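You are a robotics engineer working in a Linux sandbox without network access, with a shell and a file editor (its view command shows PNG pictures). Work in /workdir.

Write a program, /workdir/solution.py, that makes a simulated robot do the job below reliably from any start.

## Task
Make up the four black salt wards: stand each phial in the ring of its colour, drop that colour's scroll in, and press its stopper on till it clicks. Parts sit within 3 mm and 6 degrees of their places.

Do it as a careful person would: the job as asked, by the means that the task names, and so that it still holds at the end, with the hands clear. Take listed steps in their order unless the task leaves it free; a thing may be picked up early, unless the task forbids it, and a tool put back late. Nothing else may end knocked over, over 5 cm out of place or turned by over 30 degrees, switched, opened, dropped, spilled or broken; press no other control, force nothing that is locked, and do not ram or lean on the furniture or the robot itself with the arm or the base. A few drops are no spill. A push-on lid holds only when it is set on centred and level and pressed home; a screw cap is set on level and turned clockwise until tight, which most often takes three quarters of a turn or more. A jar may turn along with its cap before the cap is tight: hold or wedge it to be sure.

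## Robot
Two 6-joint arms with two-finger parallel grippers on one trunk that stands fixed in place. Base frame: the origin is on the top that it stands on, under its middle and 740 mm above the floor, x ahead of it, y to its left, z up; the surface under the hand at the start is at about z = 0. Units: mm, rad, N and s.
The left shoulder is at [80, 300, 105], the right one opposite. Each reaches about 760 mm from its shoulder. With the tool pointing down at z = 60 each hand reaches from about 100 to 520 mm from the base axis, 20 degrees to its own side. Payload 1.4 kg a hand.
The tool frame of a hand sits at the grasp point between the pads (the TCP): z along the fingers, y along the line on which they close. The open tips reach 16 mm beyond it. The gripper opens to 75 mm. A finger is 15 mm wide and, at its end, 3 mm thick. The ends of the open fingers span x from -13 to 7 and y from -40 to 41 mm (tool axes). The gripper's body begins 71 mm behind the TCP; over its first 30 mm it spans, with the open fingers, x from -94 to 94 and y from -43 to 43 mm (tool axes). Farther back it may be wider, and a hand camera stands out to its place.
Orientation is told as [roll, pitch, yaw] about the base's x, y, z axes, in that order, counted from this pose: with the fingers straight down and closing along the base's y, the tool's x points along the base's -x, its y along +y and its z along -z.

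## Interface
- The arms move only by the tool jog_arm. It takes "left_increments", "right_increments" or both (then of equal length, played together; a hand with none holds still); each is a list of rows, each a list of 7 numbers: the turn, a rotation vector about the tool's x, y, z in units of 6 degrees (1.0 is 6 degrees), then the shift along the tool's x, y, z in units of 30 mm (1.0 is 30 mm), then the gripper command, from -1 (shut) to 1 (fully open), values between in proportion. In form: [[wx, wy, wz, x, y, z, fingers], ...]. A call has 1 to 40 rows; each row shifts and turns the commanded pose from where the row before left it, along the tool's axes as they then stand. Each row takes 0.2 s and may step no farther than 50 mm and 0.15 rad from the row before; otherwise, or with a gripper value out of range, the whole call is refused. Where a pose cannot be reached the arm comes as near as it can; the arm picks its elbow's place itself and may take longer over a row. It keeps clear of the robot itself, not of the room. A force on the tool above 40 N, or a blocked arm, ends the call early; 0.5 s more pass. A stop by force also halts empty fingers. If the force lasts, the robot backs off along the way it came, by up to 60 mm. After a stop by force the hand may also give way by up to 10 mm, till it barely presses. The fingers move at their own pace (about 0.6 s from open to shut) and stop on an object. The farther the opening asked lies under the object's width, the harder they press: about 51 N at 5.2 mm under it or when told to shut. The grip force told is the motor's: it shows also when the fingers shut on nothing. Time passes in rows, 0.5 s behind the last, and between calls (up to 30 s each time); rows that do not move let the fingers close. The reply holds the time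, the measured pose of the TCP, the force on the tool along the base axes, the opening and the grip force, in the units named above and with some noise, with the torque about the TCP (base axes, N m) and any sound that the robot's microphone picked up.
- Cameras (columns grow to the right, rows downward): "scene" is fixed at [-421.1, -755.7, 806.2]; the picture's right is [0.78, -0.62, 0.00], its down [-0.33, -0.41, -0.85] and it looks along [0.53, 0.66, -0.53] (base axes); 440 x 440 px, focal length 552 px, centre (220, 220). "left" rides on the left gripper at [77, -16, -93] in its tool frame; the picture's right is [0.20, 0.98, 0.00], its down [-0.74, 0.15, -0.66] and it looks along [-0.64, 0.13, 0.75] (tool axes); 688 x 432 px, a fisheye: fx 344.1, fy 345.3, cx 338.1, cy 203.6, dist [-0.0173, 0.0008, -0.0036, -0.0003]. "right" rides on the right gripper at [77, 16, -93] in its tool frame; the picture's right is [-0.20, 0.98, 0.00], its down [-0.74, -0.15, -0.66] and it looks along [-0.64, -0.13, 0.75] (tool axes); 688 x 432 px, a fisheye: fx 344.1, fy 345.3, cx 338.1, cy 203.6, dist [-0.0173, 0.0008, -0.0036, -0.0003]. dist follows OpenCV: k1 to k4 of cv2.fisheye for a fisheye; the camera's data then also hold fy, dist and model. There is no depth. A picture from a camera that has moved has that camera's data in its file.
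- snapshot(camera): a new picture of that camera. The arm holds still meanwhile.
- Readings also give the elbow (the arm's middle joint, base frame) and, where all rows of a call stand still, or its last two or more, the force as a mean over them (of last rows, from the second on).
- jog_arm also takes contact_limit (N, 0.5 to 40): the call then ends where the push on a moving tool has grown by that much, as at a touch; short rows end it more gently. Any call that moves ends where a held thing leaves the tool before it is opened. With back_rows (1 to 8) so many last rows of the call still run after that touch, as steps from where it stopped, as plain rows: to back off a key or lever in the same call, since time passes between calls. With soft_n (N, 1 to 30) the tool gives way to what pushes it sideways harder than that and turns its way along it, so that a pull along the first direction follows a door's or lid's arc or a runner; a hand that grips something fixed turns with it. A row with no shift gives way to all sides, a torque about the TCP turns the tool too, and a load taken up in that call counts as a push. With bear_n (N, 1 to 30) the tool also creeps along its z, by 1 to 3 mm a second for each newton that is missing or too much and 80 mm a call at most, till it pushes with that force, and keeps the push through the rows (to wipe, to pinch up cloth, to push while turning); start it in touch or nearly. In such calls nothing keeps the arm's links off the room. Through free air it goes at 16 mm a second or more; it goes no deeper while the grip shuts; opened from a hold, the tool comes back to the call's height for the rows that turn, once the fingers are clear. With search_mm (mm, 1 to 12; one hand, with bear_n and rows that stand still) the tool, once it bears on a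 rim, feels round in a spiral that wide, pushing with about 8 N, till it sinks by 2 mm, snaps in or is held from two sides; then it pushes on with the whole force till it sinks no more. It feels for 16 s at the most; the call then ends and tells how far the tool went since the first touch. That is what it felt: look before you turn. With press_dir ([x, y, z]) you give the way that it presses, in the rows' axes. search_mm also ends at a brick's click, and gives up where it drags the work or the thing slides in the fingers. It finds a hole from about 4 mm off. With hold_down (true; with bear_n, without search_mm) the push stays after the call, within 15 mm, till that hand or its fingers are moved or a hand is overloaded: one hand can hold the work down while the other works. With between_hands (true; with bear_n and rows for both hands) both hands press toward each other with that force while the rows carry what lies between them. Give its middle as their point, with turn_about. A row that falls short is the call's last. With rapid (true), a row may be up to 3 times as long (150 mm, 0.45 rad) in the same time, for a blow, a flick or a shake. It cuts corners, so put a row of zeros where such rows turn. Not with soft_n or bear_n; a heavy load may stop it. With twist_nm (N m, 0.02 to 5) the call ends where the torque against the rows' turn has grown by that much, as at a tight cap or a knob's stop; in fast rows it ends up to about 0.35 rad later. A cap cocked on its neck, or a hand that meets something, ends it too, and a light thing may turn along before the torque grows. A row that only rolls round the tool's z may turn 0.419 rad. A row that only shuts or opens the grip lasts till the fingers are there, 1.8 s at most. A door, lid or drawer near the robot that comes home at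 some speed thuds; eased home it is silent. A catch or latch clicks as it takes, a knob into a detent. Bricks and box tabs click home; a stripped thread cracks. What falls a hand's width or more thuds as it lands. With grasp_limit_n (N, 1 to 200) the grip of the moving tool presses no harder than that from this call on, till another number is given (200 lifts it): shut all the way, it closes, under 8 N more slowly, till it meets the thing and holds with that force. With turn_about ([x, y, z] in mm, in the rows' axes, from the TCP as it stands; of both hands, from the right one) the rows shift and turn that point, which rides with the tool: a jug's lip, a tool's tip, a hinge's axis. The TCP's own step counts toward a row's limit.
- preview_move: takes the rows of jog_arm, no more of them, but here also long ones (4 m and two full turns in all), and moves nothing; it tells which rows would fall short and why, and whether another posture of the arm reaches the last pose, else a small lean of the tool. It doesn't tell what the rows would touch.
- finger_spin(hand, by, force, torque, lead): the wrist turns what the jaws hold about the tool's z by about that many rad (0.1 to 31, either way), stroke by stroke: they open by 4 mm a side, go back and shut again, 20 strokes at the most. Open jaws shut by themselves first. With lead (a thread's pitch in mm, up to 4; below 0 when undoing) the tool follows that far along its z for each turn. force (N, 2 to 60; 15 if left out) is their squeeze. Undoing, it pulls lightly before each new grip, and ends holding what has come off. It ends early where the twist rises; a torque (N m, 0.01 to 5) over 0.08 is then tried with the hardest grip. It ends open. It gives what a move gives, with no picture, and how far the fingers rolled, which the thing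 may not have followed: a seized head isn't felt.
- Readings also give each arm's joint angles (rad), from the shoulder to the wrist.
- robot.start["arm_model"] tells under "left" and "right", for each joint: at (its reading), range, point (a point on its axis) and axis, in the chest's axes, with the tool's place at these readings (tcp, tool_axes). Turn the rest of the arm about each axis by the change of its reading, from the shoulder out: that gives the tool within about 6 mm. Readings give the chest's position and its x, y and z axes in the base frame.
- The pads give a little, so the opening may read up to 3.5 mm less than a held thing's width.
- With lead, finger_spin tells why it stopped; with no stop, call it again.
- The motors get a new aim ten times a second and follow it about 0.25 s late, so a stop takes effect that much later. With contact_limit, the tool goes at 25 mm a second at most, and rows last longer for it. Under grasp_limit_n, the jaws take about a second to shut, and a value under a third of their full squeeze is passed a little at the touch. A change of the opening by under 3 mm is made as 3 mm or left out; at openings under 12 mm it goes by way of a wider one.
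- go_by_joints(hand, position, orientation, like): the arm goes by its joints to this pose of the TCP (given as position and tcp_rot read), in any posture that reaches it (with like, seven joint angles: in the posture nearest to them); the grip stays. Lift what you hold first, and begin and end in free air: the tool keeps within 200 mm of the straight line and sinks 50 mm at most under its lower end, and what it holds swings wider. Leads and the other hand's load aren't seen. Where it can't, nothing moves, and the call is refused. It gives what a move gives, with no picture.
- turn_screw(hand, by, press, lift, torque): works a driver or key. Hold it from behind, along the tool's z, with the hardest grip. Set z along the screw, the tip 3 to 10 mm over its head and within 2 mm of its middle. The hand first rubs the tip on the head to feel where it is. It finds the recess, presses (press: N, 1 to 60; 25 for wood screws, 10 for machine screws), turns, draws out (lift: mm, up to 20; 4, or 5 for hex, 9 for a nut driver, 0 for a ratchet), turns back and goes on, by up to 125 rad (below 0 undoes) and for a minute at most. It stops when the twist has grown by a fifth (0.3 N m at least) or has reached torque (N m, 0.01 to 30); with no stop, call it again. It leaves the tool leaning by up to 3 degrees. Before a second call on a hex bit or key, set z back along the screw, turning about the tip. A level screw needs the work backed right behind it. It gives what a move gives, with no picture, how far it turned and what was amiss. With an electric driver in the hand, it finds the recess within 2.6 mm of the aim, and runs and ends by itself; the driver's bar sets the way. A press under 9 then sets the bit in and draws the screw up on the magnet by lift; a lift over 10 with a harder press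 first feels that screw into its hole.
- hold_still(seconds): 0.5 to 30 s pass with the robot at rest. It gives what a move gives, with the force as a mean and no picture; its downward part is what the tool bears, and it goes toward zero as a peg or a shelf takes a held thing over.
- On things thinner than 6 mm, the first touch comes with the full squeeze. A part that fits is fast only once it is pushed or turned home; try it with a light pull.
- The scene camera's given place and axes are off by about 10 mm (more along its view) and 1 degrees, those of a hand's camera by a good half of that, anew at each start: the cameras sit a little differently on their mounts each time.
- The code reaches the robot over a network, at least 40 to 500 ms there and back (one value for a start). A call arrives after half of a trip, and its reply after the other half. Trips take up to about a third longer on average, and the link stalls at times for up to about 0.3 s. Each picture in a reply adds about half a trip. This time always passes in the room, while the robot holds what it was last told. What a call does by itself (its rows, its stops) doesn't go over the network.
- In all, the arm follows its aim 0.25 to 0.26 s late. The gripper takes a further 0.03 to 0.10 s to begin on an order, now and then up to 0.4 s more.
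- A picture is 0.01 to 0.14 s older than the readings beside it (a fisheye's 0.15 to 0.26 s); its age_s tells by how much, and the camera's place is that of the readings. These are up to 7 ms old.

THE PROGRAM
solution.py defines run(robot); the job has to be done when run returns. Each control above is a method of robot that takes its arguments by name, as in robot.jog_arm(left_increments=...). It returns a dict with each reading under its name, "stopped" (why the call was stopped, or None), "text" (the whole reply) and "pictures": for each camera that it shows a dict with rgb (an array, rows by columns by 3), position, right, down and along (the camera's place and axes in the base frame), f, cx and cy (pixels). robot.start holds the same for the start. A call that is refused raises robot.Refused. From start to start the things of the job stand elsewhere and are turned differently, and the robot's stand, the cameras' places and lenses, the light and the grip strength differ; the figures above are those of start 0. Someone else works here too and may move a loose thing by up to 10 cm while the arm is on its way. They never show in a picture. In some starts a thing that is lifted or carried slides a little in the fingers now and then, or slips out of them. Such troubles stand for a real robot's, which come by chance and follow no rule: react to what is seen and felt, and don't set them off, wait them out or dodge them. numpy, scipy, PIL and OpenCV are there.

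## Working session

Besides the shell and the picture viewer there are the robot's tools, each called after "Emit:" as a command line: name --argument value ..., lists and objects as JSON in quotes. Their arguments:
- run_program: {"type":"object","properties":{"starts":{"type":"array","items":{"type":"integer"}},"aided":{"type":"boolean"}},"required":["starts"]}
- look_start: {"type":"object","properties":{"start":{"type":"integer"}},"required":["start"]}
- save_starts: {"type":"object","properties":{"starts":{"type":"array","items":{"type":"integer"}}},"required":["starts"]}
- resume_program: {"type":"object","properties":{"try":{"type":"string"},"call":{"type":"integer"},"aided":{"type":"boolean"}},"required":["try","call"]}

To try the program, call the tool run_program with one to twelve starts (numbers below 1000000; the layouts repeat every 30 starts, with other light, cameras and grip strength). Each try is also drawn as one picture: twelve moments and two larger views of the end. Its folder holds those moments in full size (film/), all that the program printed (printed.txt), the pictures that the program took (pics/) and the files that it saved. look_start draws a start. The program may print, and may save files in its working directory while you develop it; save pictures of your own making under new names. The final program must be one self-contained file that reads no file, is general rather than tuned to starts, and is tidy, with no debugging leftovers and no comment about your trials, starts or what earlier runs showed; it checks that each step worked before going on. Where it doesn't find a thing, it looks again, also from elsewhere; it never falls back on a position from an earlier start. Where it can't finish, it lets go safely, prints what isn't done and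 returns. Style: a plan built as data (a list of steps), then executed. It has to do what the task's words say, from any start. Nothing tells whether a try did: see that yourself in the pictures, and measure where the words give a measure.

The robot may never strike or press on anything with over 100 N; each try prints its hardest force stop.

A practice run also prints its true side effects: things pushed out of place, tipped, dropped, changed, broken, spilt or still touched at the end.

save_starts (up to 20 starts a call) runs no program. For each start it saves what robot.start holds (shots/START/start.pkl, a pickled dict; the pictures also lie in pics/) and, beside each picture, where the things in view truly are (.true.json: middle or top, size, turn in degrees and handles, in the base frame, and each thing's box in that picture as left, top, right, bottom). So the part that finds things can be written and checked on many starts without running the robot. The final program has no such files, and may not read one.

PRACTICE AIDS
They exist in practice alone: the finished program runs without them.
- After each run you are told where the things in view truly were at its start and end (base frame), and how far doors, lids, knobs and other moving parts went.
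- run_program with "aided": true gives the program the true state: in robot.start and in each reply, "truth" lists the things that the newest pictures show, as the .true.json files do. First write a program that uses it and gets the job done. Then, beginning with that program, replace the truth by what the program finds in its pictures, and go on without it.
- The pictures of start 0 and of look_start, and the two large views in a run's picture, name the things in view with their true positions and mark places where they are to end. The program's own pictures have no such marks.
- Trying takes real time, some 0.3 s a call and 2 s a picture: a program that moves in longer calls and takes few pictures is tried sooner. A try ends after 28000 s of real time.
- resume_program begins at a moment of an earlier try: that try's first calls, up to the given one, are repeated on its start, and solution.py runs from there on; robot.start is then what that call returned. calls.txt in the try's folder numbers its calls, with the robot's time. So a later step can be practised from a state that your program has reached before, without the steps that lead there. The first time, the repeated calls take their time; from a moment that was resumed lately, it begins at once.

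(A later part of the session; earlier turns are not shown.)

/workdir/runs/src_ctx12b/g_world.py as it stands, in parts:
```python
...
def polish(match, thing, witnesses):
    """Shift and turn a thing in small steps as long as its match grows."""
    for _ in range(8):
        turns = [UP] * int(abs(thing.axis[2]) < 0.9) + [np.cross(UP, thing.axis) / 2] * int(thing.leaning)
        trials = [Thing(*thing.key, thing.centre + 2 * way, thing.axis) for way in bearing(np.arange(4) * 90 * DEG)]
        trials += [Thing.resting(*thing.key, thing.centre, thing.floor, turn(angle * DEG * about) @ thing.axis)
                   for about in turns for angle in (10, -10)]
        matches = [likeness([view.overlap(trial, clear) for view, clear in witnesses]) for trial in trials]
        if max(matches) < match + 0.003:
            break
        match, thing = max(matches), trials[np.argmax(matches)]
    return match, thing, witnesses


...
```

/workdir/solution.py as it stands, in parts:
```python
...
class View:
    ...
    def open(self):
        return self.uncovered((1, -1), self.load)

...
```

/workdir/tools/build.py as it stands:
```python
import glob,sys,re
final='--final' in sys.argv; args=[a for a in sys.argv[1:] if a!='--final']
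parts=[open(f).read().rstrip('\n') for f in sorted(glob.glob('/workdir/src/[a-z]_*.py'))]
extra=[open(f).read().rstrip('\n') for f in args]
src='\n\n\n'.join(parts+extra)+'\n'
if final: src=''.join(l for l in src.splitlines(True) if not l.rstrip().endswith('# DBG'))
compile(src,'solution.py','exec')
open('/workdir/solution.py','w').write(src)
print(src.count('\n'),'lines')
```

Emit:
run_program --starts '[2006,2035,2072,2005,2091,2119]' --aided true

```text
start 2006: the program ran to its end; ended at 691 s after 378 calls; force stops 0; side effects: none; picture: runs/045_start2006/film.png
truly, at the start (base frame, mm): soapstone holder middle [341.0, 40.0, 16.0], turned -155.0 degrees; green phial middle [385.0, 435.0, 54.0], turned -95.0 degrees; green scroll middle [305.0, -187.0, 36.0], turned -87.0 degrees; yellow phial middle [254.0, 446.0, 54.0], turned -95.0 degrees; yellow scroll middle [464.0, -58.0, 8.0], turned 0.0 degrees; red phial middle [444.0, 340.0, 54.0], turned -95.0 degrees; red scroll middle [179.0, -91.0, 18.0], turned -166.0 degrees; blue phial middle [312.0, 351.0, 54.0], turned -95.0 degrees; blue scroll middle [314.0, -86.0, 36.0], turned 179.0 degrees; green stopper middle [337.0, -272.0, 12.0], turned -119.0 degrees; yellow stopper middle [487.0, -281.0, 12.0], turned -4.0 degrees; red stopper middle [420.0, -41.0, 12.0], turned -79.0 degrees; blue stopper middle [157.0, -187.0, 12.0], turned 12.0 degrees; phial board middle [350.0, 398.0, 9.0], turned -95.0 degrees; stopper board middle [360.0, -159.0, 9.0], turned -90.0 degrees; ward set leaflet middle [617.0, 116.0, 133.0], turned -90.0 degrees
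truly, at the end (base frame, mm): soapstone holder middle [341.0, 40.0, 16.0], turned -155.0 degrees; green phial middle [415.0, 75.0, 60.0], turned -140.0 degrees; green scroll middle [415.0, 76.0, 80.0], turned -60.0 degrees; yellow phial middle [365.0, 51.0, 60.0], turned -130.0 degrees; yellow scroll middle [365.0, 51.0, 80.0], turned 83.0 degrees; red phial middle [317.0, 28.0, 60.0], turned -156.0 degrees; red scroll middle [316.0, 27.0, 80.0], turned -178.0 degrees; blue phial middle [268.0, 5.0, 60.0], turned -107.0 degrees; blue scroll middle [266.0, 4.0, 80.0], turned -160.0 degrees; green stopper middle [415.0, 75.0, 113.0], turned -73.0 degrees; yellow stopper middle [365.0, 51.0, 113.0], turned 43.0 degrees; red stopper middle [317.0, 28.0, 113.0], turned -89.0 degrees; blue stopper middle [268.0, 5.0, 113.0], turned -42.0 degrees; phial board middle [350.0, 398.0, 9.0], turned -95.0 degrees; purple t-shirt middle [190.0, -490.0, 26.0], its own corners (two of the hem, then the upper outer ends) [[102.0, -443.0, 2.0], [218.0, -561.0, 2.0], [237.0, -539.0, 16.0], [168.0, -416.0, 1.0]], the middle of its top edge [297.0, -554.0, 8.0], 20% lying open; stopper board middle [360.0, -159.0, 9.0], turned -90.0 degrees

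start 2035: the program ran to its end; ended at 611 s after 343 calls; force stops 0; side effects: none; picture: runs/045_start2035/film.png
truly, at the start (base frame, mm): soapstone holder middle [352.0, 71.0, 16.0], turned -5.0 degrees; green phial middle [392.0, 431.0, 54.0], turned -90.0 degrees; green scroll middle [358.0, -94.0, 36.0], turned -96.0 degrees; yellow phial middle [260.0, 431.0, 54.0], turned -90.0 degrees; yellow scroll middle [436.0, -246.0, 18.0], turned -150.0 degrees; red phial middle [458.0, 341.0, 54.0], turned -90.0 degrees; red scroll middle [274.0, -102.0, 36.0], turned -81.0 degrees; blue phial middle [326.0, 341.0, 54.0], turned -90.0 degrees; blue scroll middle [437.0, -69.0, 18.0], turned -134.0 degrees; green stopper middle [366.0, -141.0, 30.0], turned -137.0 degrees; yellow stopper middle [383.0, -279.0, 12.0], turned 162.0 degrees; red stopper middle [549.0, -162.0, 12.0], turned -34.0 degrees; phial board middle [360.0, 391.0, 9.0], turned -90.0 degrees; stopper board middle [360.0, -159.0, 9.0], turned -90.0 degrees; ward set leaflet middle [617.0, 116.0, 133.0], turned -90.0 degrees; purple t-shirt middle [190.0, -490.0, 26.0], its own corners (two of the hem, then the upper outer ends) [[102.0, -443.0, 2.0], [218.0, -561.0, 2.0], [237.0, -539.0, 16.0], [168.0, -416.0, 1.0]], the middle of its top edge [297.0, -554.0, 8.0], 20% lying open
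truly, at the end (base frame, mm): soapstone holder middle [352.0, 71.0, 16.0], turned -5.0 degrees; green phial middle [271.0, 78.0, 60.0], turned -162.0 degrees; green scroll middle [271.0, 78.0, 80.0], turned -97.0 degrees; yellow phial middle [325.0, 73.0, 60.0], turned -156.0 degrees; yellow scroll middle [324.0, 72.0, 80.0], turned -113.0 degrees; red phial middle [379.0, 69.0, 60.0], turned -140.0 degrees; red scroll middle [378.0, 69.0, 80.0], turned -57.0 degrees; blue phial middle [433.0, 64.0, 60.0], turned -134.0 degrees; blue scroll middle [432.0, 63.0, 80.0], turned -116.0 degrees; green stopper middle [271.0, 78.0, 113.0], turned -102.0 degrees; yellow stopper middle [325.0, 73.0, 113.0], turned -155.0 degrees; red stopper middle [379.0, 69.0, 113.0], turned 152.0 degrees; blue stopper middle [433.0, 64.0, 113.0], turned 31.0 degrees; phial board middle [360.0, 391.0, 9.0], turned -90.0 degrees; purple t-shirt middle [190.0, -490.0, 26.0], its own corners (two of the hem, then the upper outer ends) [[102.0, -443.0, 2.0], [218.0, -561.0, 2.0], [237.0, -539.0, 16.0], [168.0, -416.0, 1.0]], the middle of its top edge [297.0, -554.0, 8.0], 20% lying open; stopper board middle [360.0, -159.0, 9.0], turned -90.0 degrees

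start 2072: the program ran to its end; ended at 580 s after 311 calls; force stops 0; side effects: none; picture: runs/045_start2072/film.png
truly, at the start (base frame, mm): soapstone holder middle [299.0, 128.0, 16.0], turned 38.0 degrees; green phial middle [385.0, 447.0, 54.0], turned -92.0 degrees; green scroll middle [329.0, -289.0, 18.0], turned 8.0 degrees; yellow phial middle [253.0, 451.0, 54.0], turned -92.0 degrees; yellow scroll middle [446.0, -195.0, 36.0], turned 25.0 degrees; red phial middle [448.0, 355.0, 54.0], turned -92.0 degrees; red scroll middle [191.0, -80.0, 18.0], turned 116.0 degrees; blue phial middle [316.0, 359.0, 54.0], turned -92.0 degrees; blue scroll middle [491.0, -148.0, 36.0], turned 122.0 degrees; green stopper middle [405.0, -54.0, 12.0], turned -106.0 degrees; yellow stopper middle [472.0, -61.0, 12.0], turned 109.0 degrees; red stopper middle [342.0, -69.0, 12.0], turned -136.0 degrees; blue stopper middle [247.0, -165.0, 30.0], turned -54.0 degrees; phial board middle [352.0, 408.0, 9.0], turned -92.0 degrees; stopper board middle [360.0, -159.0, 9.0], turned -90.0 degrees; ward set leaflet middle [627.0, 145.0, 133.0], turned -89.0 degrees
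truly, at the end (base frame, mm): soapstone holder middle [299.0, 128.0, 16.0], turned 38.0 degrees; green phial middle [235.0, 78.0, 60.0], turned -170.0 degrees; green scroll middle [235.0, 77.0, 80.0], turned 70.0 degrees; yellow phial middle [278.0, 111.0, 60.0], turned -119.0 degrees; yellow scroll middle [279.0, 111.0, 80.0], turned 73.0 degrees; red phial middle [321.0, 145.0, 60.0], turned -128.0 degrees; red scroll middle [319.0, 145.0, 80.0], turned 155.0 degrees; blue phial middle [363.0, 178.0, 60.0], turned -98.0 degrees; blue scroll middle [364.0, 179.0, 80.0], turned 148.0 degrees; green stopper middle [235.0, 78.0, 113.0], turned -111.0 degrees; yellow stopper middle [278.0, 111.0, 113.0], turned 115.0 degrees; red stopper middle [321.0, 145.0, 113.0], turned -89.0 degrees; blue stopper middle [363.0, 178.0, 113.0], turned 6.0 degrees; phial board middle [352.0, 408.0, 9.0], turned -92.0 degrees; purple t-shirt middle [190.0, -490.0, 26.0], its own corners (two of the hem, then the upper outer ends) [[102.0, -443.0, 2.0], [218.0, -561.0, 2.0], [237.0, -539.0, 16.0], [168.0, -416.0, 1.0]], the middle of its top edge [297.0, -554.0, 8.0], 20% lying open; stopper board middle [360.0, -159.0, 9.0], turned -90.0 degrees

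start 2005: the program ran to its end; ended at 643 s after 342 calls; force stops 0; side effects: none; picture: runs/045_start2005/film.png
truly, at the start (base frame, mm): soapstone holder middle [352.0, 71.0, 16.0], turned -5.0 degrees; green phial middle [392.0, 431.0, 54.0], turned -90.0 degrees; green scroll middle [358.0, -94.0, 36.0], turned -96.0 degrees; yellow phial middle [260.0, 431.0, 54.0], turned -90.0 degrees; yellow scroll middle [436.0, -246.0, 18.0], turned -150.0 degrees; red phial middle [458.0, 341.0, 54.0], turned -90.0 degrees; red scroll middle [274.0, -102.0, 36.0], turned -81.0 degrees; blue phial middle [326.0, 341.0, 54.0], turned -90.0 degrees; blue scroll middle [437.0, -69.0, 18.0], turned -134.0 degrees; green stopper middle [366.0, -141.0, 30.0], turned -137.0 degrees; yellow stopper middle [383.0, -279.0, 12.0], turned 162.0 degrees; red stopper middle [549.0, -162.0, 12.0], turned -34.0 degrees; phial board middle [360.0, 391.0, 9.0], turned -90.0 degrees; stopper board middle [360.0, -159.0, 9.0], turned -90.0 degrees; ward set leaflet middle [617.0, 116.0, 133.0], turned -90.0 degrees; purple t-shirt middle [190.0, -490.0, 26.0], its own corners (two of the hem, then the upper outer ends) [[102.0, -443.0, 2.0], [218.0, -561.0, 2.0], [237.0, -539.0, 16.0], [168.0, -416.0, 1.0]], the middle of its top edge [297.0, -554.0, 8.0], 20% lying open
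truly, at the end (base frame, mm): soapstone holder middle [352.0, 71.0, 16.0], turned -5.0 degrees; green phial middle [272.0, 78.0, 60.0], turned -162.0 degrees; green scroll middle [273.0, 76.0, 80.0], turned -97.0 degrees; yellow phial middle [325.0, 74.0, 60.0], turned -156.0 degrees; yellow scroll middle [325.0, 74.0, 80.0], turned -108.0 degrees; red phial middle [380.0, 69.0, 60.0], turned -126.0 degrees; red scroll middle [380.0, 68.0, 80.0], turned -57.0 degrees; blue phial middle [433.0, 64.0, 60.0], turned -132.0 degrees; blue scroll middle [431.0, 63.0, 80.0], turned -115.0 degrees; green stopper middle [272.0, 78.0, 113.0], turned -101.0 degrees; yellow stopper middle [325.0, 74.0, 113.0], turned -161.0 degrees; red stopper middle [380.0, 69.0, 113.0], turned 162.0 degrees; blue stopper middle [433.0, 64.0, 113.0], turned -118.0 degrees; phial board middle [360.0, 391.0, 9.0], turned -90.0 degrees; purple t-shirt middle [190.0, -490.0, 26.0], its own corners (two of the hem, then the upper outer ends) [[102.0, -443.0, 2.0], [218.0, -561.0, 2.0], [237.0, -539.0, 16.0], [168.0, -416.0, 1.0]], the middle of its top edge [297.0, -554.0, 8.0], 20% lying open; stopper board middle [360.0, -159.0, 9.0], turned -90.0 degrees

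start 2091: the program ran to its end; ended at 628 s after 379 calls; force stops 0; side effects: none; picture: runs/045_start2091/film.png
truly, at the start (base frame, mm): soapstone holder middle [358.0, -145.0, 16.0], turned 177.0 degrees; green phial middle [385.0, 244.0, 54.0], turned -89.0 degrees; green scroll middle [472.0, -245.0, 18.0], turned 10.0 degrees; yellow phial middle [253.0, 243.0, 54.0], turned -89.0 degrees; yellow scroll middle [381.0, -445.0, 18.0], turned -64.0 degrees; red phial middle [452.0, 155.0, 54.0], turned -89.0 degrees; red scroll middle [240.0, -271.0, 18.0], turned 49.0 degrees; blue phial middle [320.0, 153.0, 54.0], turned -89.0 degrees; blue scroll middle [403.0, -400.0, 36.0], turned 3.0 degrees; green stopper middle [454.0, -285.0, 30.0], turned 91.0 degrees; yellow stopper middle [310.0, -413.0, 30.0], turned 19.0 degrees; red stopper middle [491.0, -466.0, 12.0], turned -146.0 degrees; blue stopper middle [263.0, -360.0, 30.0], turned 8.0 degrees; stopper board middle [360.0, -359.0, 9.0], turned -90.0 degrees; phial board middle [354.0, 204.0, 9.0], turned -89.0 degrees; ward set leaflet middle [627.0, -84.0, 133.0], turned -89.0 degrees
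truly, at the end (base frame, mm): soapstone holder middle [358.0, -145.0, 16.0], turned 177.0 degrees; green phial middle [439.0, -149.0, 60.0], turned -101.0 degrees; green scroll middle [440.0, -150.0, 80.0], turned -8.0 degrees; yellow phial middle [386.0, -146.0, 60.0], turned -120.0 degrees; yellow scroll middle [385.0, -146.0, 80.0], turned -9.0 degrees; red phial middle [331.0, -144.0, 60.0], turned -129.0 degrees; red scroll middle [332.0, -144.0, 80.0], turned 25.0 degrees; blue phial middle [277.0, -141.0, 60.0], turned -89.0 degrees; blue scroll middle [277.0, -141.0, 80.0], turned 51.0 degrees; green stopper middle [439.0, -149.0, 113.0], turned 102.0 degrees; yellow stopper middle [386.0, -146.0, 113.0], turned -173.0 degrees; red stopper middle [331.0, -144.0, 113.0], turned -94.0 degrees; blue stopper middle [277.0, -141.0, 113.0], turned 20.0 degrees; phial board middle [354.0, 204.0, 9.0], turned -89.0 degrees; stopper board middle [360.0, -359.0, 9.0], turned -90.0 degrees; purple t-shirt middle [190.0, -690.0, 26.0], its own corners (two of the hem, then the upper outer ends) [[102.0, -643.0, 2.0], [218.0, -761.0, 2.0], [237.0, -739.0, 16.0], [168.0, -616.0, 1.0]], the middle of its top edge [297.0, -754.0, 8.0], 20% lying open
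setback: the right arm stopped short: stopped in row 8 (right hand): the held thing left the tool; the commanded pose is now the measured one

start 2119: the program ran to its end; ended at 503 s after 323 calls; force stops 0; side effects: none; picture: runs/045_start2119/film.png
truly, at the start (base frame, mm): soapstone holder middle [376.0, -16.0, 16.0], turned -128.0 degrees; green phial middle [377.0, 311.0, 54.0], turned -84.0 degrees; green scroll middle [308.0, -416.0, 18.0], turned -94.0 degrees; yellow phial middle [245.0, 297.0, 54.0], turned -84.0 degrees; yellow scroll middle [477.0, -341.0, 36.0], turned 133.0 degrees; red phial middle [451.0, 228.0, 54.0], turned -84.0 degrees; red scroll middle [227.0, -181.0, 18.0], turned 114.0 degrees; blue phial middle [320.0, 214.0, 54.0], turned -84.0 degrees; blue scroll middle [426.0, -278.0, 36.0], turned -74.0 degrees; green stopper middle [414.0, -210.0, 12.0], turned -46.0 degrees; yellow stopper middle [497.0, -273.0, 30.0], turned 13.0 degrees; red stopper middle [465.0, -435.0, 12.0], turned 5.0 degrees; blue stopper middle [201.0, -418.0, 12.0], turned -66.0 degrees; stopper board middle [360.0, -309.0, 9.0], turned -90.0 degrees; phial board middle [349.0, 268.0, 9.0], turned -84.0 degrees; ward set leaflet middle [617.0, -34.0, 133.0], turned -90.0 degrees
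truly, at the end (base frame, mm): soapstone holder middle [376.0, -16.0, 16.0], turned -128.0 degrees; green phial middle [425.0, 48.0, 60.0], turned -119.0 degrees; green scroll middle [424.0, 46.0, 80.0], turned -24.0 degrees; yellow phial middle [392.0, 5.0, 60.0], turned -138.0 degrees; yellow scroll middle [391.0, 5.0, 80.0], turned 176.0 degrees; red phial middle [359.0, -38.0, 60.0], turned -120.0 degrees; red scroll middle [361.0, -38.0, 80.0], turned 137.0 degrees; blue phial middle [327.0, -81.0, 60.0], turned -151.0 degrees; blue scroll middle [328.0, -81.0, 80.0], turned -33.0 degrees; green stopper middle [425.0, 48.0, 113.0], turned -13.0 degrees; yellow stopper middle [392.0, 5.0, 113.0], turned 43.0 degrees; red stopper middle [359.0, -38.0, 113.0], turned 59.0 degrees; blue stopper middle [327.0, -81.0, 113.0], turned -36.0 degrees; phial board middle [349.0, 268.0, 9.0], turned -84.0 degrees; stopper board middle [360.0, -309.0, 9.0], turned -90.0 degrees; purple t-shirt middle [190.0, -640.0, 26.0], its own corners (two of the hem, then the upper outer ends) [[102.0, -593.0, 2.0], [218.0, -711.0, 2.0], [237.0, -689.0, 16.0], [168.0, -566.0, 1.0]], the middle of its top edge [297.0, -704.0, 8.0], 20% lying open
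setback: the green stopper is not where it seemed
```

```bash
cd /workdir && python3 tools/build.py --final && python3 tools/lint.py 120; cp solution.py runs/sol046_final.py; sed -n 1,45p solution.py; echo ...; grep -nE "log\(|DBG|truth|open\(|pickle|print\(|TODO|start [0-9]|trial" solution.py | grep -v "np.log(" ; tail -62 solution.py; md5sum solution.py
```

```text
2171 lines
UNUSED run 2155
UNUSED stand 2044
UNUSED press 2054
UNDEFINED set()
"""Make up the four black salt wards.

The hand cameras survey the table, and the same pictures calibrate the arms. Each step of the plan then
looks for its part, picks it, sets it in its place and checks the outcome.
"""
import contextlib
import itertools
import re
from dataclasses import dataclass, replace
from functools import cached_property, lru_cache

import cv2
import numpy as np
from scipy import sparse
from scipy.optimize import least_squares
from scipy.spatial import cKDTree
from scipy.spatial.transform import Rotation

HANDS = ("left", "right")
COLOURS = ("red", "green", "blue", "yellow")
UP = np.array([0.0, 0.0, 1.0])
DEG = np.pi / 180


# ---------------------------------------------------------------- geometry

def unit(v):
    return v / np.linalg.norm(v, axis=-1, keepdims=True)


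def wrap(angle):
    return (angle + np.pi) % (2 * np.pi) - np.pi


def skew(v):
    return np.cross(np.eye(3), np.asarray(v, float)[..., None, :])


def turn(vector):
    """Rotation matrices of rotation vectors."""
    k = skew(vector)
    angle = np.linalg.norm(vector, axis=-1)[..., None, None] + 1e-12
    return np.eye(3) + np.sin(angle) / angle * k + (1 - np.cos(angle)) / angle ** 2 * (k @ k)


...
525:    def open(self):
788:        trials = seen(np.zeros(6), pieces[:, :, 0].reshape(-1, 3) - shifts[:, None])
790:        contrast = np.clip(sample(level, trials + 4 * normal) - sample(level, trials - 4 * normal), -0.5, 0.7)
892:        trials = [Thing(*thing.key, thing.centre + 2 * way, thing.axis) for way in bearing(np.arange(4) * 90 * DEG)]
893:        trials += [Thing.resting(*thing.key, thing.centre, thing.floor, turn(angle * DEG * about) @ thing.axis)
895:        matches = [likeness([view.overlap(trial, clear) for view, clear in witnesses]) for trial in trials]
898:        match, thing = max(matches), trials[np.argmax(matches)]
970:        return max([0] + [box.size[2] for box in self.boxes.values() if box.footprint(place) < margin])
975:        under = {name for name, box in self.boxes.items() if box.footprint(place) < 20}
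1205:    def footprint(self, points):
1210:        beside = self.footprint(thing.centre) > 0 and thing.floor < self.size[2] - 5
1308:        return *best_fit(pale, grid, lambda p: border(board.footprint(p)), np.arange(0, 180, 1.5) * DEG), name
1620:        room += [1.5 * abs(box.footprint(spots)) if name == "stopper board" else box.footprint(spots)
2132:        print(f"setback: {trouble}")
2171:            print(f"not done: {step.action} the {step.colour} {step.kind}")
            self.release(arm)


# ---------------------------------------------------------------- the plan

@dataclass(frozen=True)
class Step:
    action: str
    kind: str
    colour: str


PLAN = [Step(action, kind, colour) for action, kind in (("stand", "phial"), ("drop", "scroll"), ("press", "stopper"))
        for colour in COLOURS]
ROUNDS, ATTEMPTS = 5, 4


def attempt(robot, task, *arguments):
    """Run a task; returns the trouble that stopped it, if any. A fit that breaks down on a poor picture is one too."""
    try:
        task(*arguments)
    except (Setback, robot.Refused, ValueError, LookupError, cv2.error) as trouble:
        print(f"setback: {trouble}")
        return trouble
    return None


def due(job, step):
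    """Whether the step is the next one for its ward."""
    return step is next((other for other in PLAN if other.colour == step.colour and not job.done(other)), None)


def persist(robot, job, step):
    """Try a step until it is done; after every second setback, set the part down and check the holder."""
    for number in range(1, ATTEMPTS + 1):
        trouble = attempt(robot, job.carry_out, step)
        if trouble:
            attempt(robot, job.recover)
        if trouble and number % 2 == 0:
            attempt(robot, job.let_go)
            attempt(robot, job.inspect)
        if isinstance(trouble, Lost) or not due(job, step):
            break


def run(robot):
    job = Job(robot)
    for number in range(ROUNDS):
        attempt(robot, job.review if number else job.survey)
        for step in PLAN:
            if due(job, step):
                persist(robot, job, step)
        attempt(robot, job.let_go)
        attempt(robot, job.inspect)
        if all(job.done(step) for step in PLAN):
            break
    attempt(robot, job.abandon)
    for arm in job.arms:
        attempt(robot, job.park, arm, AHEAD)
    for step in PLAN:
        if not job.done(step):
            print(f"not done: {step.action} the {step.colour} {step.kind}")
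4e7115cceb52d7f892c5c84f21e7aad9  solution.py
```

```bash
cd /workdir && sed -i 's/\btrials\b/variants/g; s/\btrial\b/variant/g' src/f_model.py src/g_world.py && python3 - <<'E'
import re
s=open('/workdir/src/g_world.py').read()
s=s.replace("\n                   for about in turns for angle in (10, -10)]","\n                     for about in turns for angle in (10, -10)]")
open('/workdir/src/g_world.py','w').write(s)
E
python3 tools/build.py --final && python3 tools/lint.py 120; grep -n -A1 "variants" solution.py | cut -c1-130; cp solution.py runs/sol046_final.py; python3 -c "import solution; print(len(solution.PLAN))"; rm -rf __pycache__; md5sum solution.py
```

```text
2171 lines
UNUSED run 2155
UNUSED stand 2044
UNUSED press 2054
UNDEFINED set()
788:        variants = seen(np.zeros(6), pieces[:, :, 0].reshape(-1, 3) - shifts[:, None])
789-        level = np.log(cv2.GaussianBlur(image.max(-1), (0, 0), 2) + 6)
790:        contrast = np.clip(sample(level, variants + 4 * normal) - sample(level, variants - 4 * normal), -0.5, 0.7)
791-        change = np.r_[shifts[contrast.mean(1).argmax()], 0, 0, 0]
--
892:        variants = [Thing(*thing.key, thing.centre + 2 * way, thing.axis) for way in bearing(np.arange(4) * 90 * DEG)]
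893:        variants += [Thing.resting(*thing.key, thing.centre, thing.floor, turn(angle * DEG * about) @ thing.axis)
894-                     for about in turns for angle in (10, -10)]
895:        matches = [likeness([view.overlap(variant, clear) for view, clear in witnesses]) for variant in variants]
896-        if max(matches) < match + 0.003:
--
898:        match, thing = max(matches), variants[np.argmax(matches)]
899-    return match, thing, witnesses
12
2f80807d96f3d8a6db3e0f5489a797fb  solution.py
```

Emit:
run_program --starts '[3022,3053,3084,3115,3146,3177,3208,3239]'

```text
start 3022: the program ran to its end; ended at 666 s after 328 calls; force stops 0; side effects: none; picture: runs/046_start3022/film.png
truly, at the start (base frame, mm): soapstone holder middle [352.0, 85.0, 16.0], turned 77.0 degrees; green phial middle [386.0, 450.0, 54.0], turned -91.0 degrees; green scroll middle [398.0, -62.0, 18.0], turned 67.0 degrees; yellow phial middle [254.0, 452.0, 54.0], turned -91.0 degrees; yellow scroll middle [357.0, -103.0, 36.0], turned -146.0 degrees; red phial middle [451.0, 359.0, 54.0], turned -91.0 degrees; red scroll middle [192.0, -82.0, 18.0], turned 77.0 degrees; blue phial middle [319.0, 361.0, 54.0], turned -91.0 degrees; blue scroll middle [455.0, -275.0, 18.0], turned 114.0 degrees; green stopper middle [333.0, -281.0, 12.0], turned 85.0 degrees; yellow stopper middle [380.0, -146.0, 30.0], turned -113.0 degrees; red stopper middle [471.0, -127.0, 30.0], turned -116.0 degrees; blue stopper middle [168.0, -159.0, 12.0], turned -61.0 degrees; phial board middle [354.0, 410.0, 9.0], turned -91.0 degrees; stopper board middle [360.0, -159.0, 9.0], turned -90.0 degrees; ward set leaflet middle [630.0, 131.0, 133.0], turned -89.0 degrees
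truly, at the end (base frame, mm): soapstone holder middle [352.0, 85.0, 16.0], turned 77.0 degrees; green phial middle [334.0, 6.0, 60.0], turned -163.0 degrees; green scroll middle [334.0, 4.0, 80.0], turned 68.0 degrees; yellow phial middle [345.0, 58.0, 60.0], turned 155.0 degrees; yellow scroll middle [346.0, 57.0, 80.0], turned -141.0 degrees; red phial middle [358.0, 112.0, 60.0], turned -127.0 degrees; red scroll middle [356.0, 113.0, 80.0], turned 114.0 degrees; blue phial middle [370.0, 164.0, 60.0], turned -175.0 degrees; blue scroll middle [368.0, 164.0, 80.0], turned 168.0 degrees; green stopper middle [334.0, 6.0, 113.0], turned 126.0 degrees; yellow stopper middle [345.0, 58.0, 113.0], turned -89.0 degrees; red stopper middle [358.0, 112.0, 113.0], turned -93.0 degrees; blue stopper middle [370.0, 164.0, 113.0], turned 5.0 degrees; purple t-shirt middle [190.0, -490.0, 26.0], its own corners (two of the hem, then the upper outer ends) [[102.0, -443.0, 2.0], [218.0, -561.0, 2.0], [237.0, -539.0, 16.0], [168.0, -416.0, 1.0]], the middle of its top edge [297.0, -554.0, 8.0], 20% lying open; phial board middle [354.0, 410.0, 9.0], turned -91.0 degrees; stopper board middle [360.0, -159.0, 9.0], turned -90.0 degrees

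start 3053: the program ran to its end; ended at 742 s after 348 calls; force stops 0; side effects: none; picture: runs/046_start3053/film.png
truly, at the start (base frame, mm): soapstone holder middle [422.0, 15.0, 16.0], turned 83.0 degrees; green phial middle [392.0, 331.0, 54.0], turned -90.0 degrees; green scroll middle [401.0, -384.0, 18.0], turned -59.0 degrees; yellow phial middle [260.0, 331.0, 54.0], turned -90.0 degrees; yellow scroll middle [309.0, -388.0, 18.0], turned 166.0 degrees; red phial middle [458.0, 241.0, 54.0], turned -90.0 degrees; red scroll middle [157.0, -200.0, 18.0], turned -178.0 degrees; blue phial middle [326.0, 241.0, 54.0], turned -90.0 degrees; blue scroll middle [433.0, -132.0, 18.0], turned -35.0 degrees; green stopper middle [455.0, -253.0, 30.0], turned -121.0 degrees; yellow stopper middle [453.0, -178.0, 13.0], turned -64.0 degrees; red stopper middle [341.0, -149.0, 12.0], turned 135.0 degrees; blue stopper middle [262.0, -285.0, 30.0], turned 72.0 degrees; stopper board middle [356.0, -272.0, 9.0], turned -87.0 degrees; phial board middle [360.0, 291.0, 9.0], turned -90.0 degrees; ward set leaflet middle [622.0, 46.0, 133.0], turned -89.0 degrees
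truly, at the end (base frame, mm): soapstone holder middle [422.0, 15.0, 16.0], turned 83.0 degrees; green phial middle [412.0, -65.0, 60.0], turned -145.0 degrees; green scroll middle [410.0, -66.0, 80.0], turned -28.0 degrees; yellow phial middle [419.0, -11.0, 60.0], turned -132.0 degrees; yellow scroll middle [420.0, -10.0, 80.0], turned -134.0 degrees; red phial middle [425.0, 42.0, 60.0], turned -120.0 degrees; red scroll middle [425.0, 40.0, 80.0], turned -145.0 degrees; blue phial middle [432.0, 96.0, 60.0], turned -145.0 degrees; blue scroll middle [431.0, 94.0, 80.0], turned -8.0 degrees; green stopper middle [412.0, -65.0, 113.0], turned -103.0 degrees; yellow stopper middle [419.0, -11.0, 113.0], turned -167.0 degrees; red stopper middle [425.0, 42.0, 113.0], turned 164.0 degrees; blue stopper middle [432.0, 96.0, 113.0], turned 72.0 degrees; stopper board middle [356.0, -272.0, 9.0], turned -87.0 degrees; phial board middle [360.0, 291.0, 9.0], turned -90.0 degrees; purple t-shirt middle [190.0, -590.0, 26.0], its own corners (two of the hem, then the upper outer ends) [[102.0, -543.0, 2.0], [218.0, -661.0, 2.0], [237.0, -639.0, 16.0], [168.0, -516.0, 1.0]], the middle of its top edge [297.0, -654.0, 8.0], 20% lying open

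start 3084: the program ran to its end; ended at 642 s after 346 calls; force stops 0; side effects: none; picture: runs/046_start3084/film.png
truly, at the start (base frame, mm): soapstone holder middle [346.0, 121.0, 16.0], turned 5.0 degrees; green phial middle [387.0, 429.0, 54.0], turned -91.0 degrees; green scroll middle [500.0, -268.0, 36.0], turned 164.0 degrees; yellow phial middle [255.0, 430.0, 54.0], turned -91.0 degrees; yellow scroll middle [555.0, -173.0, 36.0], turned 99.0 degrees; red phial middle [452.0, 338.0, 54.0], turned -91.0 degrees; red scroll middle [158.0, -94.0, 18.0], turned -151.0 degrees; blue phial middle [320.0, 339.0, 54.0], turned -91.0 degrees; blue scroll middle [361.0, -62.0, 18.0], turned -12.0 degrees; green stopper middle [398.0, -53.0, 12.0], turned -175.0 degrees; yellow stopper middle [551.0, -268.0, 30.0], turned -97.0 degrees; red stopper middle [394.0, -246.0, 30.0], turned -136.0 degrees; blue stopper middle [267.0, -235.0, 13.0], turned -93.0 degrees; stopper board middle [434.0, -246.0, 9.0], turned -90.0 degrees; phial board middle [355.0, 389.0, 9.0], turned -91.0 degrees; ward set leaflet middle [622.0, 123.0, 133.0], turned -89.0 degrees
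truly, at the end (base frame, mm): soapstone holder middle [346.0, 121.0, 16.0], turned 5.0 degrees; green phial middle [266.0, 114.0, 60.0], turned -157.0 degrees; green scroll middle [265.0, 113.0, 80.0], turned -132.0 degrees; yellow phial middle [320.0, 119.0, 60.0], turned -144.0 degrees; yellow scroll middle [318.0, 117.0, 80.0], turned 147.0 degrees; red phial middle [372.0, 123.0, 60.0], turned -120.0 degrees; red scroll middle [373.0, 125.0, 80.0], turned -111.0 degrees; blue phial middle [427.0, 127.0, 60.0], turned -124.0 degrees; blue scroll middle [426.0, 125.0, 80.0], turned -23.0 degrees; green stopper middle [266.0, 114.0, 113.0], turned -145.0 degrees; yellow stopper middle [320.0, 119.0, 113.0], turned -51.0 degrees; red stopper middle [372.0, 123.0, 113.0], turned -94.0 degrees; blue stopper middle [427.0, 127.0, 113.0], turned -8.0 degrees; phial board middle [355.0, 389.0, 9.0], turned -91.0 degrees; purple t-shirt middle [190.0, -490.0, 26.0], its own corners (two of the hem, then the upper outer ends) [[102.0, -443.0, 2.0], [218.0, -561.0, 2.0], [237.0, -539.0, 16.0], [168.0, -416.0, 1.0]], the middle of its top edge [297.0, -554.0, 8.0], 20% lying open; stopper board middle [434.0, -246.0, 9.0], turned -90.0 degrees

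start 3115: the program ran to its end; ended at 572 s after 335 calls; force stops 0; side effects: none; picture: runs/046_start3115/film.png
truly, at the start (base frame, mm): soapstone holder middle [352.0, 71.0, 16.0], turned -5.0 degrees; green phial middle [392.0, 431.0, 54.0], turned -90.0 degrees; green scroll middle [358.0, -94.0, 36.0], turned -96.0 degrees; yellow phial middle [260.0, 431.0, 54.0], turned -90.0 degrees; yellow scroll middle [436.0, -246.0, 18.0], turned -150.0 degrees; red phial middle [458.0, 341.0, 54.0], turned -90.0 degrees; red scroll middle [274.0, -102.0, 36.0], turned -81.0 degrees; blue phial middle [326.0, 341.0, 54.0], turned -90.0 degrees; blue scroll middle [437.0, -69.0, 18.0], turned -134.0 degrees; green stopper middle [366.0, -141.0, 30.0], turned -137.0 degrees; yellow stopper middle [383.0, -279.0, 12.0], turned 162.0 degrees; red stopper middle [549.0, -162.0, 12.0], turned -34.0 degrees; blue stopper middle [182.0, -226.0, 12.0], turned -52.0 degrees; phial board middle [360.0, 391.0, 9.0], turned -90.0 degrees; stopper board middle [360.0, -159.0, 9.0], turned -90.0 degrees; ward set leaflet middle [617.0, 116.0, 133.0], turned -90.0 degrees
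truly, at the end (base frame, mm): soapstone holder middle [352.0, 71.0, 16.0], turned -5.0 degrees; green phial middle [272.0, 78.0, 60.0], turned -161.0 degrees; green scroll middle [270.0, 78.0, 80.0], turned -98.0 degrees; yellow phial middle [326.0, 74.0, 60.0], turned -150.0 degrees; yellow scroll middle [326.0, 74.0, 80.0], turned -109.0 degrees; red phial middle [379.0, 69.0, 60.0], turned -126.0 degrees; red scroll middle [378.0, 70.0, 80.0], turned -56.0 degrees; blue phial middle [433.0, 65.0, 60.0], turned -132.0 degrees; blue scroll middle [432.0, 65.0, 80.0], turned -116.0 degrees; green stopper middle [272.0, 78.0, 113.0], turned -102.0 degrees; yellow stopper middle [326.0, 74.0, 113.0], turned -156.0 degrees; red stopper middle [379.0, 69.0, 113.0], turned 172.0 degrees; blue stopper middle [433.0, 65.0, 113.0], turned -124.0 degrees; phial board middle [360.0, 391.0, 9.0], turned -90.0 degrees; purple t-shirt middle [190.0, -490.0, 26.0], its own corners (two of the hem, then the upper outer ends) [[102.0, -443.0, 2.0], [218.0, -561.0, 2.0], [237.0, -539.0, 16.0], [168.0, -416.0, 1.0]], the middle of its top edge [297.0, -554.0, 8.0], 20% lying open; stopper board middle [360.0, -159.0, 9.0], turned -90.0 degrees

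start 3146: the program ran to its end; ended at 641 s after 370 calls; force stops 0; side effects: none; picture: runs/046_start3146/film.png
truly, at the start (base frame, mm): soapstone holder middle [341.0, 40.0, 16.0], turned -155.0 degrees; green phial middle [385.0, 435.0, 54.0], turned -95.0 degrees; green scroll middle [305.0, -187.0, 36.0], turned -87.0 degrees; yellow phial middle [254.0, 446.0, 54.0], turned -95.0 degrees; yellow scroll middle [464.0, -58.0, 8.0], turned 0.0 degrees; red phial middle [444.0, 340.0, 54.0], turned -95.0 degrees; red scroll middle [179.0, -91.0, 18.0], turned -166.0 degrees; blue phial middle [312.0, 351.0, 54.0], turned -95.0 degrees; blue scroll middle [314.0, -86.0, 36.0], turned 179.0 degrees; green stopper middle [337.0, -272.0, 12.0], turned -119.0 degrees; yellow stopper middle [487.0, -281.0, 12.0], turned -4.0 degrees; red stopper middle [420.0, -41.0, 12.0], turned -79.0 degrees; blue stopper middle [157.0, -187.0, 12.0], turned 12.0 degrees; phial board middle [350.0, 398.0, 9.0], turned -95.0 degrees; stopper board middle [360.0, -159.0, 9.0], turned -90.0 degrees; ward set leaflet middle [617.0, 116.0, 133.0], turned -90.0 degrees
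truly, at the end (base frame, mm): soapstone holder middle [341.0, 40.0, 16.0], turned -155.0 degrees; green phial middle [414.0, 74.0, 60.0], turned -149.0 degrees; green scroll middle [413.0, 72.0, 80.0], turned -58.0 degrees; yellow phial middle [365.0, 51.0, 60.0], turned -131.0 degrees; yellow scroll middle [366.0, 50.0, 80.0], turned 82.0 degrees; red phial middle [317.0, 28.0, 60.0], turned -154.0 degrees; red scroll middle [317.0, 29.0, 80.0], turned -179.0 degrees; blue phial middle [268.0, 5.0, 60.0], turned -107.0 degrees; blue scroll middle [269.0, 4.0, 80.0], turned -162.0 degrees; green stopper middle [414.0, 74.0, 113.0], turned -72.0 degrees; yellow stopper middle [365.0, 51.0, 113.0], turned 43.0 degrees; red stopper middle [317.0, 28.0, 113.0], turned -59.0 degrees; blue stopper middle [268.0, 5.0, 113.0], turned -42.0 degrees; phial board middle [350.0, 398.0, 9.0], turned -95.0 degrees; purple t-shirt middle [190.0, -490.0, 26.0], its own corners (two of the hem, then the upper outer ends) [[102.0, -443.0, 2.0], [218.0, -561.0, 2.0], [237.0, -539.0, 16.0], [168.0, -416.0, 1.0]], the middle of its top edge [297.0, -554.0, 8.0], 20% lying open; stopper board middle [360.0, -159.0, 9.0], turned -90.0 degrees

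start 3177: the program ran to its end; ended at 734 s after 341 calls; force stops 0; side effects: none; picture: runs/046_start3177/film.png
truly, at the start (base frame, mm): soapstone holder middle [305.0, 83.0, 16.0], turned 47.0 degrees; green phial middle [390.0, 394.0, 54.0], turned -90.0 degrees; green scroll middle [407.0, -129.0, 36.0], turned -158.0 degrees; yellow phial middle [258.0, 394.0, 54.0], turned -90.0 degrees; yellow scroll middle [390.0, -301.0, 8.0], turned 1.0 degrees; red phial middle [455.0, 303.0, 54.0], turned -90.0 degrees; blue phial middle [323.0, 304.0, 54.0], turned -90.0 degrees; blue scroll middle [332.0, -85.0, 18.0], turned 138.0 degrees; green stopper middle [444.0, -314.0, 12.0], turned -56.0 degrees; yellow stopper middle [328.0, -142.0, 30.0], turned 119.0 degrees; red stopper middle [324.0, -294.0, 12.0], turned -21.0 degrees; blue stopper middle [253.0, -215.0, 30.0], turned 128.0 degrees; phial board middle [358.0, 354.0, 9.0], turned -90.0 degrees; stopper board middle [348.0, -202.0, 9.0], turned -89.0 degrees; ward set leaflet middle [628.0, 110.0, 133.0], turned -91.0 degrees; purple t-shirt middle [190.0, -540.0, 26.0], its own corners (two of the hem, then the upper outer ends) [[102.0, -493.0, 2.0], [218.0, -611.0, 2.0], [237.0, -589.0, 16.0], [168.0, -466.0, 1.0]], the middle of its top edge [297.0, -604.0, 8.0], 20% lying open
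truly, at the end (base frame, mm): soapstone holder middle [305.0, 83.0, 16.0], turned 47.0 degrees; green phial middle [250.0, 24.0, 60.0], turned -168.0 degrees; green scroll middle [251.0, 25.0, 80.0], turned -123.0 degrees; yellow phial middle [286.0, 64.0, 60.0], turned 149.0 degrees; yellow scroll middle [288.0, 65.0, 80.0], turned 141.0 degrees; red phial middle [324.0, 103.0, 60.0], turned -126.0 degrees; red scroll middle [326.0, 103.0, 80.0], turned 121.0 degrees; blue phial middle [361.0, 143.0, 60.0], turned -84.0 degrees; blue scroll middle [359.0, 143.0, 80.0], turned 139.0 degrees; green stopper middle [250.0, 24.0, 113.0], turned -2.0 degrees; yellow stopper middle [286.0, 64.0, 113.0], turned 136.0 degrees; red stopper middle [324.0, 103.0, 113.0], turned 116.0 degrees; blue stopper middle [361.0, 143.0, 113.0], turned -166.0 degrees; phial board middle [358.0, 354.0, 9.0], turned -90.0 degrees; stopper board middle [348.0, -202.0, 9.0], turned -89.0 degrees; purple t-shirt middle [190.0, -540.0, 26.0], its own corners (two of the hem, then the upper outer ends) [[102.0, -493.0, 2.0], [218.0, -611.0, 2.0], [237.0, -589.0, 16.0], [168.0, -466.0, 1.0]], the middle of its top edge [297.0, -604.0, 8.0], 20% lying open

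start 3208: the program ran to its end; ended at 569 s after 334 calls; force stops 0; side effects: none; picture: runs/046_start3208/film.png
truly, at the start (base frame, mm): soapstone holder middle [367.0, 107.0, 16.0], turned -39.0 degrees; green phial middle [381.0, 440.0, 54.0], turned -91.0 degrees; green scroll middle [400.0, -64.0, 18.0], turned 12.0 degrees; yellow phial middle [249.0, 443.0, 54.0], turned -91.0 degrees; yellow scroll middle [444.0, -249.0, 18.0], turned 80.0 degrees; red phial middle [445.0, 349.0, 54.0], turned -91.0 degrees; red scroll middle [226.0, -34.0, 18.0], turned -110.0 degrees; blue phial middle [313.0, 351.0, 54.0], turned -91.0 degrees; blue scroll middle [362.0, -75.0, 18.0], turned 69.0 degrees; green stopper middle [497.0, -151.0, 30.0], turned 103.0 degrees; yellow stopper middle [479.0, -46.0, 12.0], turned -6.0 degrees; red stopper middle [323.0, -162.0, 30.0], turned 157.0 degrees; blue stopper middle [232.0, -224.0, 30.0], turned 136.0 degrees; phial board middle [348.0, 401.0, 9.0], turned -91.0 degrees; stopper board middle [360.0, -159.0, 9.0], turned -90.0 degrees; ward set leaflet middle [620.0, 145.0, 133.0], turned -91.0 degrees
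truly, at the end (base frame, mm): soapstone holder middle [367.0, 107.0, 16.0], turned -39.0 degrees; green phial middle [304.0, 158.0, 60.0], turned -145.0 degrees; green scroll middle [303.0, 156.0, 80.0], turned 54.0 degrees; yellow phial middle [347.0, 124.0, 60.0], turned -159.0 degrees; yellow scroll middle [348.0, 124.0, 80.0], turned 130.0 degrees; red phial middle [388.0, 90.0, 60.0], turned -121.0 degrees; red scroll middle [389.0, 88.0, 80.0], turned -88.0 degrees; blue phial middle [430.0, 55.0, 60.0], turned -140.0 degrees; blue scroll middle [428.0, 55.0, 80.0], turned 97.0 degrees; green stopper middle [304.0, 158.0, 113.0], turned 145.0 degrees; yellow stopper middle [347.0, 124.0, 113.0], turned 1.0 degrees; red stopper middle [388.0, 90.0, 113.0], turned -174.0 degrees; blue stopper middle [430.0, 55.0, 113.0], turned 157.0 degrees; phial board middle [348.0, 401.0, 9.0], turned -91.0 degrees; purple t-shirt middle [190.0, -490.0, 26.0], its own corners (two of the hem, then the upper outer ends) [[102.0, -443.0, 2.0], [218.0, -561.0, 2.0], [237.0, -539.0, 16.0], [168.0, -416.0, 1.0]], the middle of its top edge [297.0, -554.0, 8.0], 20% lying open; stopper board middle [360.0, -159.0, 9.0], turned -90.0 degrees
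setback: the green scroll is not where it seemed
setback: the blue stopper is not where it seemed

start 3239: the program ran to its end; ended at 570 s after 347 calls; force stops 0; side effects: none; picture: runs/046_start3239/film.png
truly, at the start (base frame, mm): soapstone holder middle [287.0, 107.0, 16.0], turned 134.0 degrees; green phial middle [392.0, 431.0, 54.0], turned -90.0 degrees; green scroll middle [368.0, -203.0, 36.0], turned 17.0 degrees; yellow phial middle [260.0, 431.0, 54.0], turned -90.0 degrees; yellow scroll middle [307.0, -164.0, 36.0], turned 31.0 degrees; red phial middle [458.0, 341.0, 54.0], turned -90.0 degrees; red scroll middle [260.0, -68.0, 18.0], turned -158.0 degrees; blue phial middle [326.0, 341.0, 54.0], turned -90.0 degrees; green stopper middle [423.0, -232.0, 30.0], turned 89.0 degrees; yellow stopper middle [381.0, -40.0, 12.0], turned -30.0 degrees; red stopper middle [303.0, -53.0, 12.0], turned 57.0 degrees; blue stopper middle [206.0, -222.0, 13.0], turned 112.0 degrees; stopper board middle [367.0, -201.0, 9.0], turned -90.0 degrees; phial board middle [360.0, 391.0, 9.0], turned -90.0 degrees; ward set leaflet middle [621.0, 141.0, 133.0], turned -90.0 degrees; purple t-shirt middle [190.0, -490.0, 26.0], its own corners (two of the hem, then the upper outer ends) [[102.0, -443.0, 2.0], [218.0, -561.0, 2.0], [237.0, -539.0, 16.0], [168.0, -416.0, 1.0]], the middle of its top edge [297.0, -554.0, 8.0], 20% lying open
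truly, at the end (base frame, mm): soapstone holder middle [287.0, 107.0, 16.0], turned 134.0 degrees; green phial middle [343.0, 49.0, 60.0], turned -150.0 degrees; green scroll middle [345.0, 50.0, 80.0], turned 41.0 degrees; yellow phial middle [306.0, 88.0, 60.0], turned -171.0 degrees; yellow scroll middle [306.0, 86.0, 80.0], turned 64.0 degrees; red phial middle [269.0, 127.0, 60.0], turned -138.0 degrees; red scroll middle [268.0, 126.0, 80.0], turned -135.0 degrees; blue phial middle [231.0, 167.0, 60.0], turned -126.0 degrees; blue scroll middle [231.0, 166.0, 80.0], turned -161.0 degrees; green stopper middle [343.0, 49.0, 113.0], turned 125.0 degrees; yellow stopper middle [306.0, 88.0, 113.0], turned -30.0 degrees; red stopper middle [269.0, 127.0, 113.0], turned 68.0 degrees; blue stopper middle [231.0, 167.0, 113.0], turned 16.0 degrees; phial board middle [360.0, 391.0, 9.0], turned -90.0 degrees; purple t-shirt middle [190.0, -490.0, 26.0], its own corners (two of the hem, then the upper outer ends) [[102.0, -443.0, 2.0], [218.0, -561.0, 2.0], [237.0, -539.0, 16.0], [168.0, -416.0, 1.0]], the middle of its top edge [297.0, -554.0, 8.0], 20% lying open; stopper board middle [367.0, -201.0, 9.0], turned -90.0 degrees
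```

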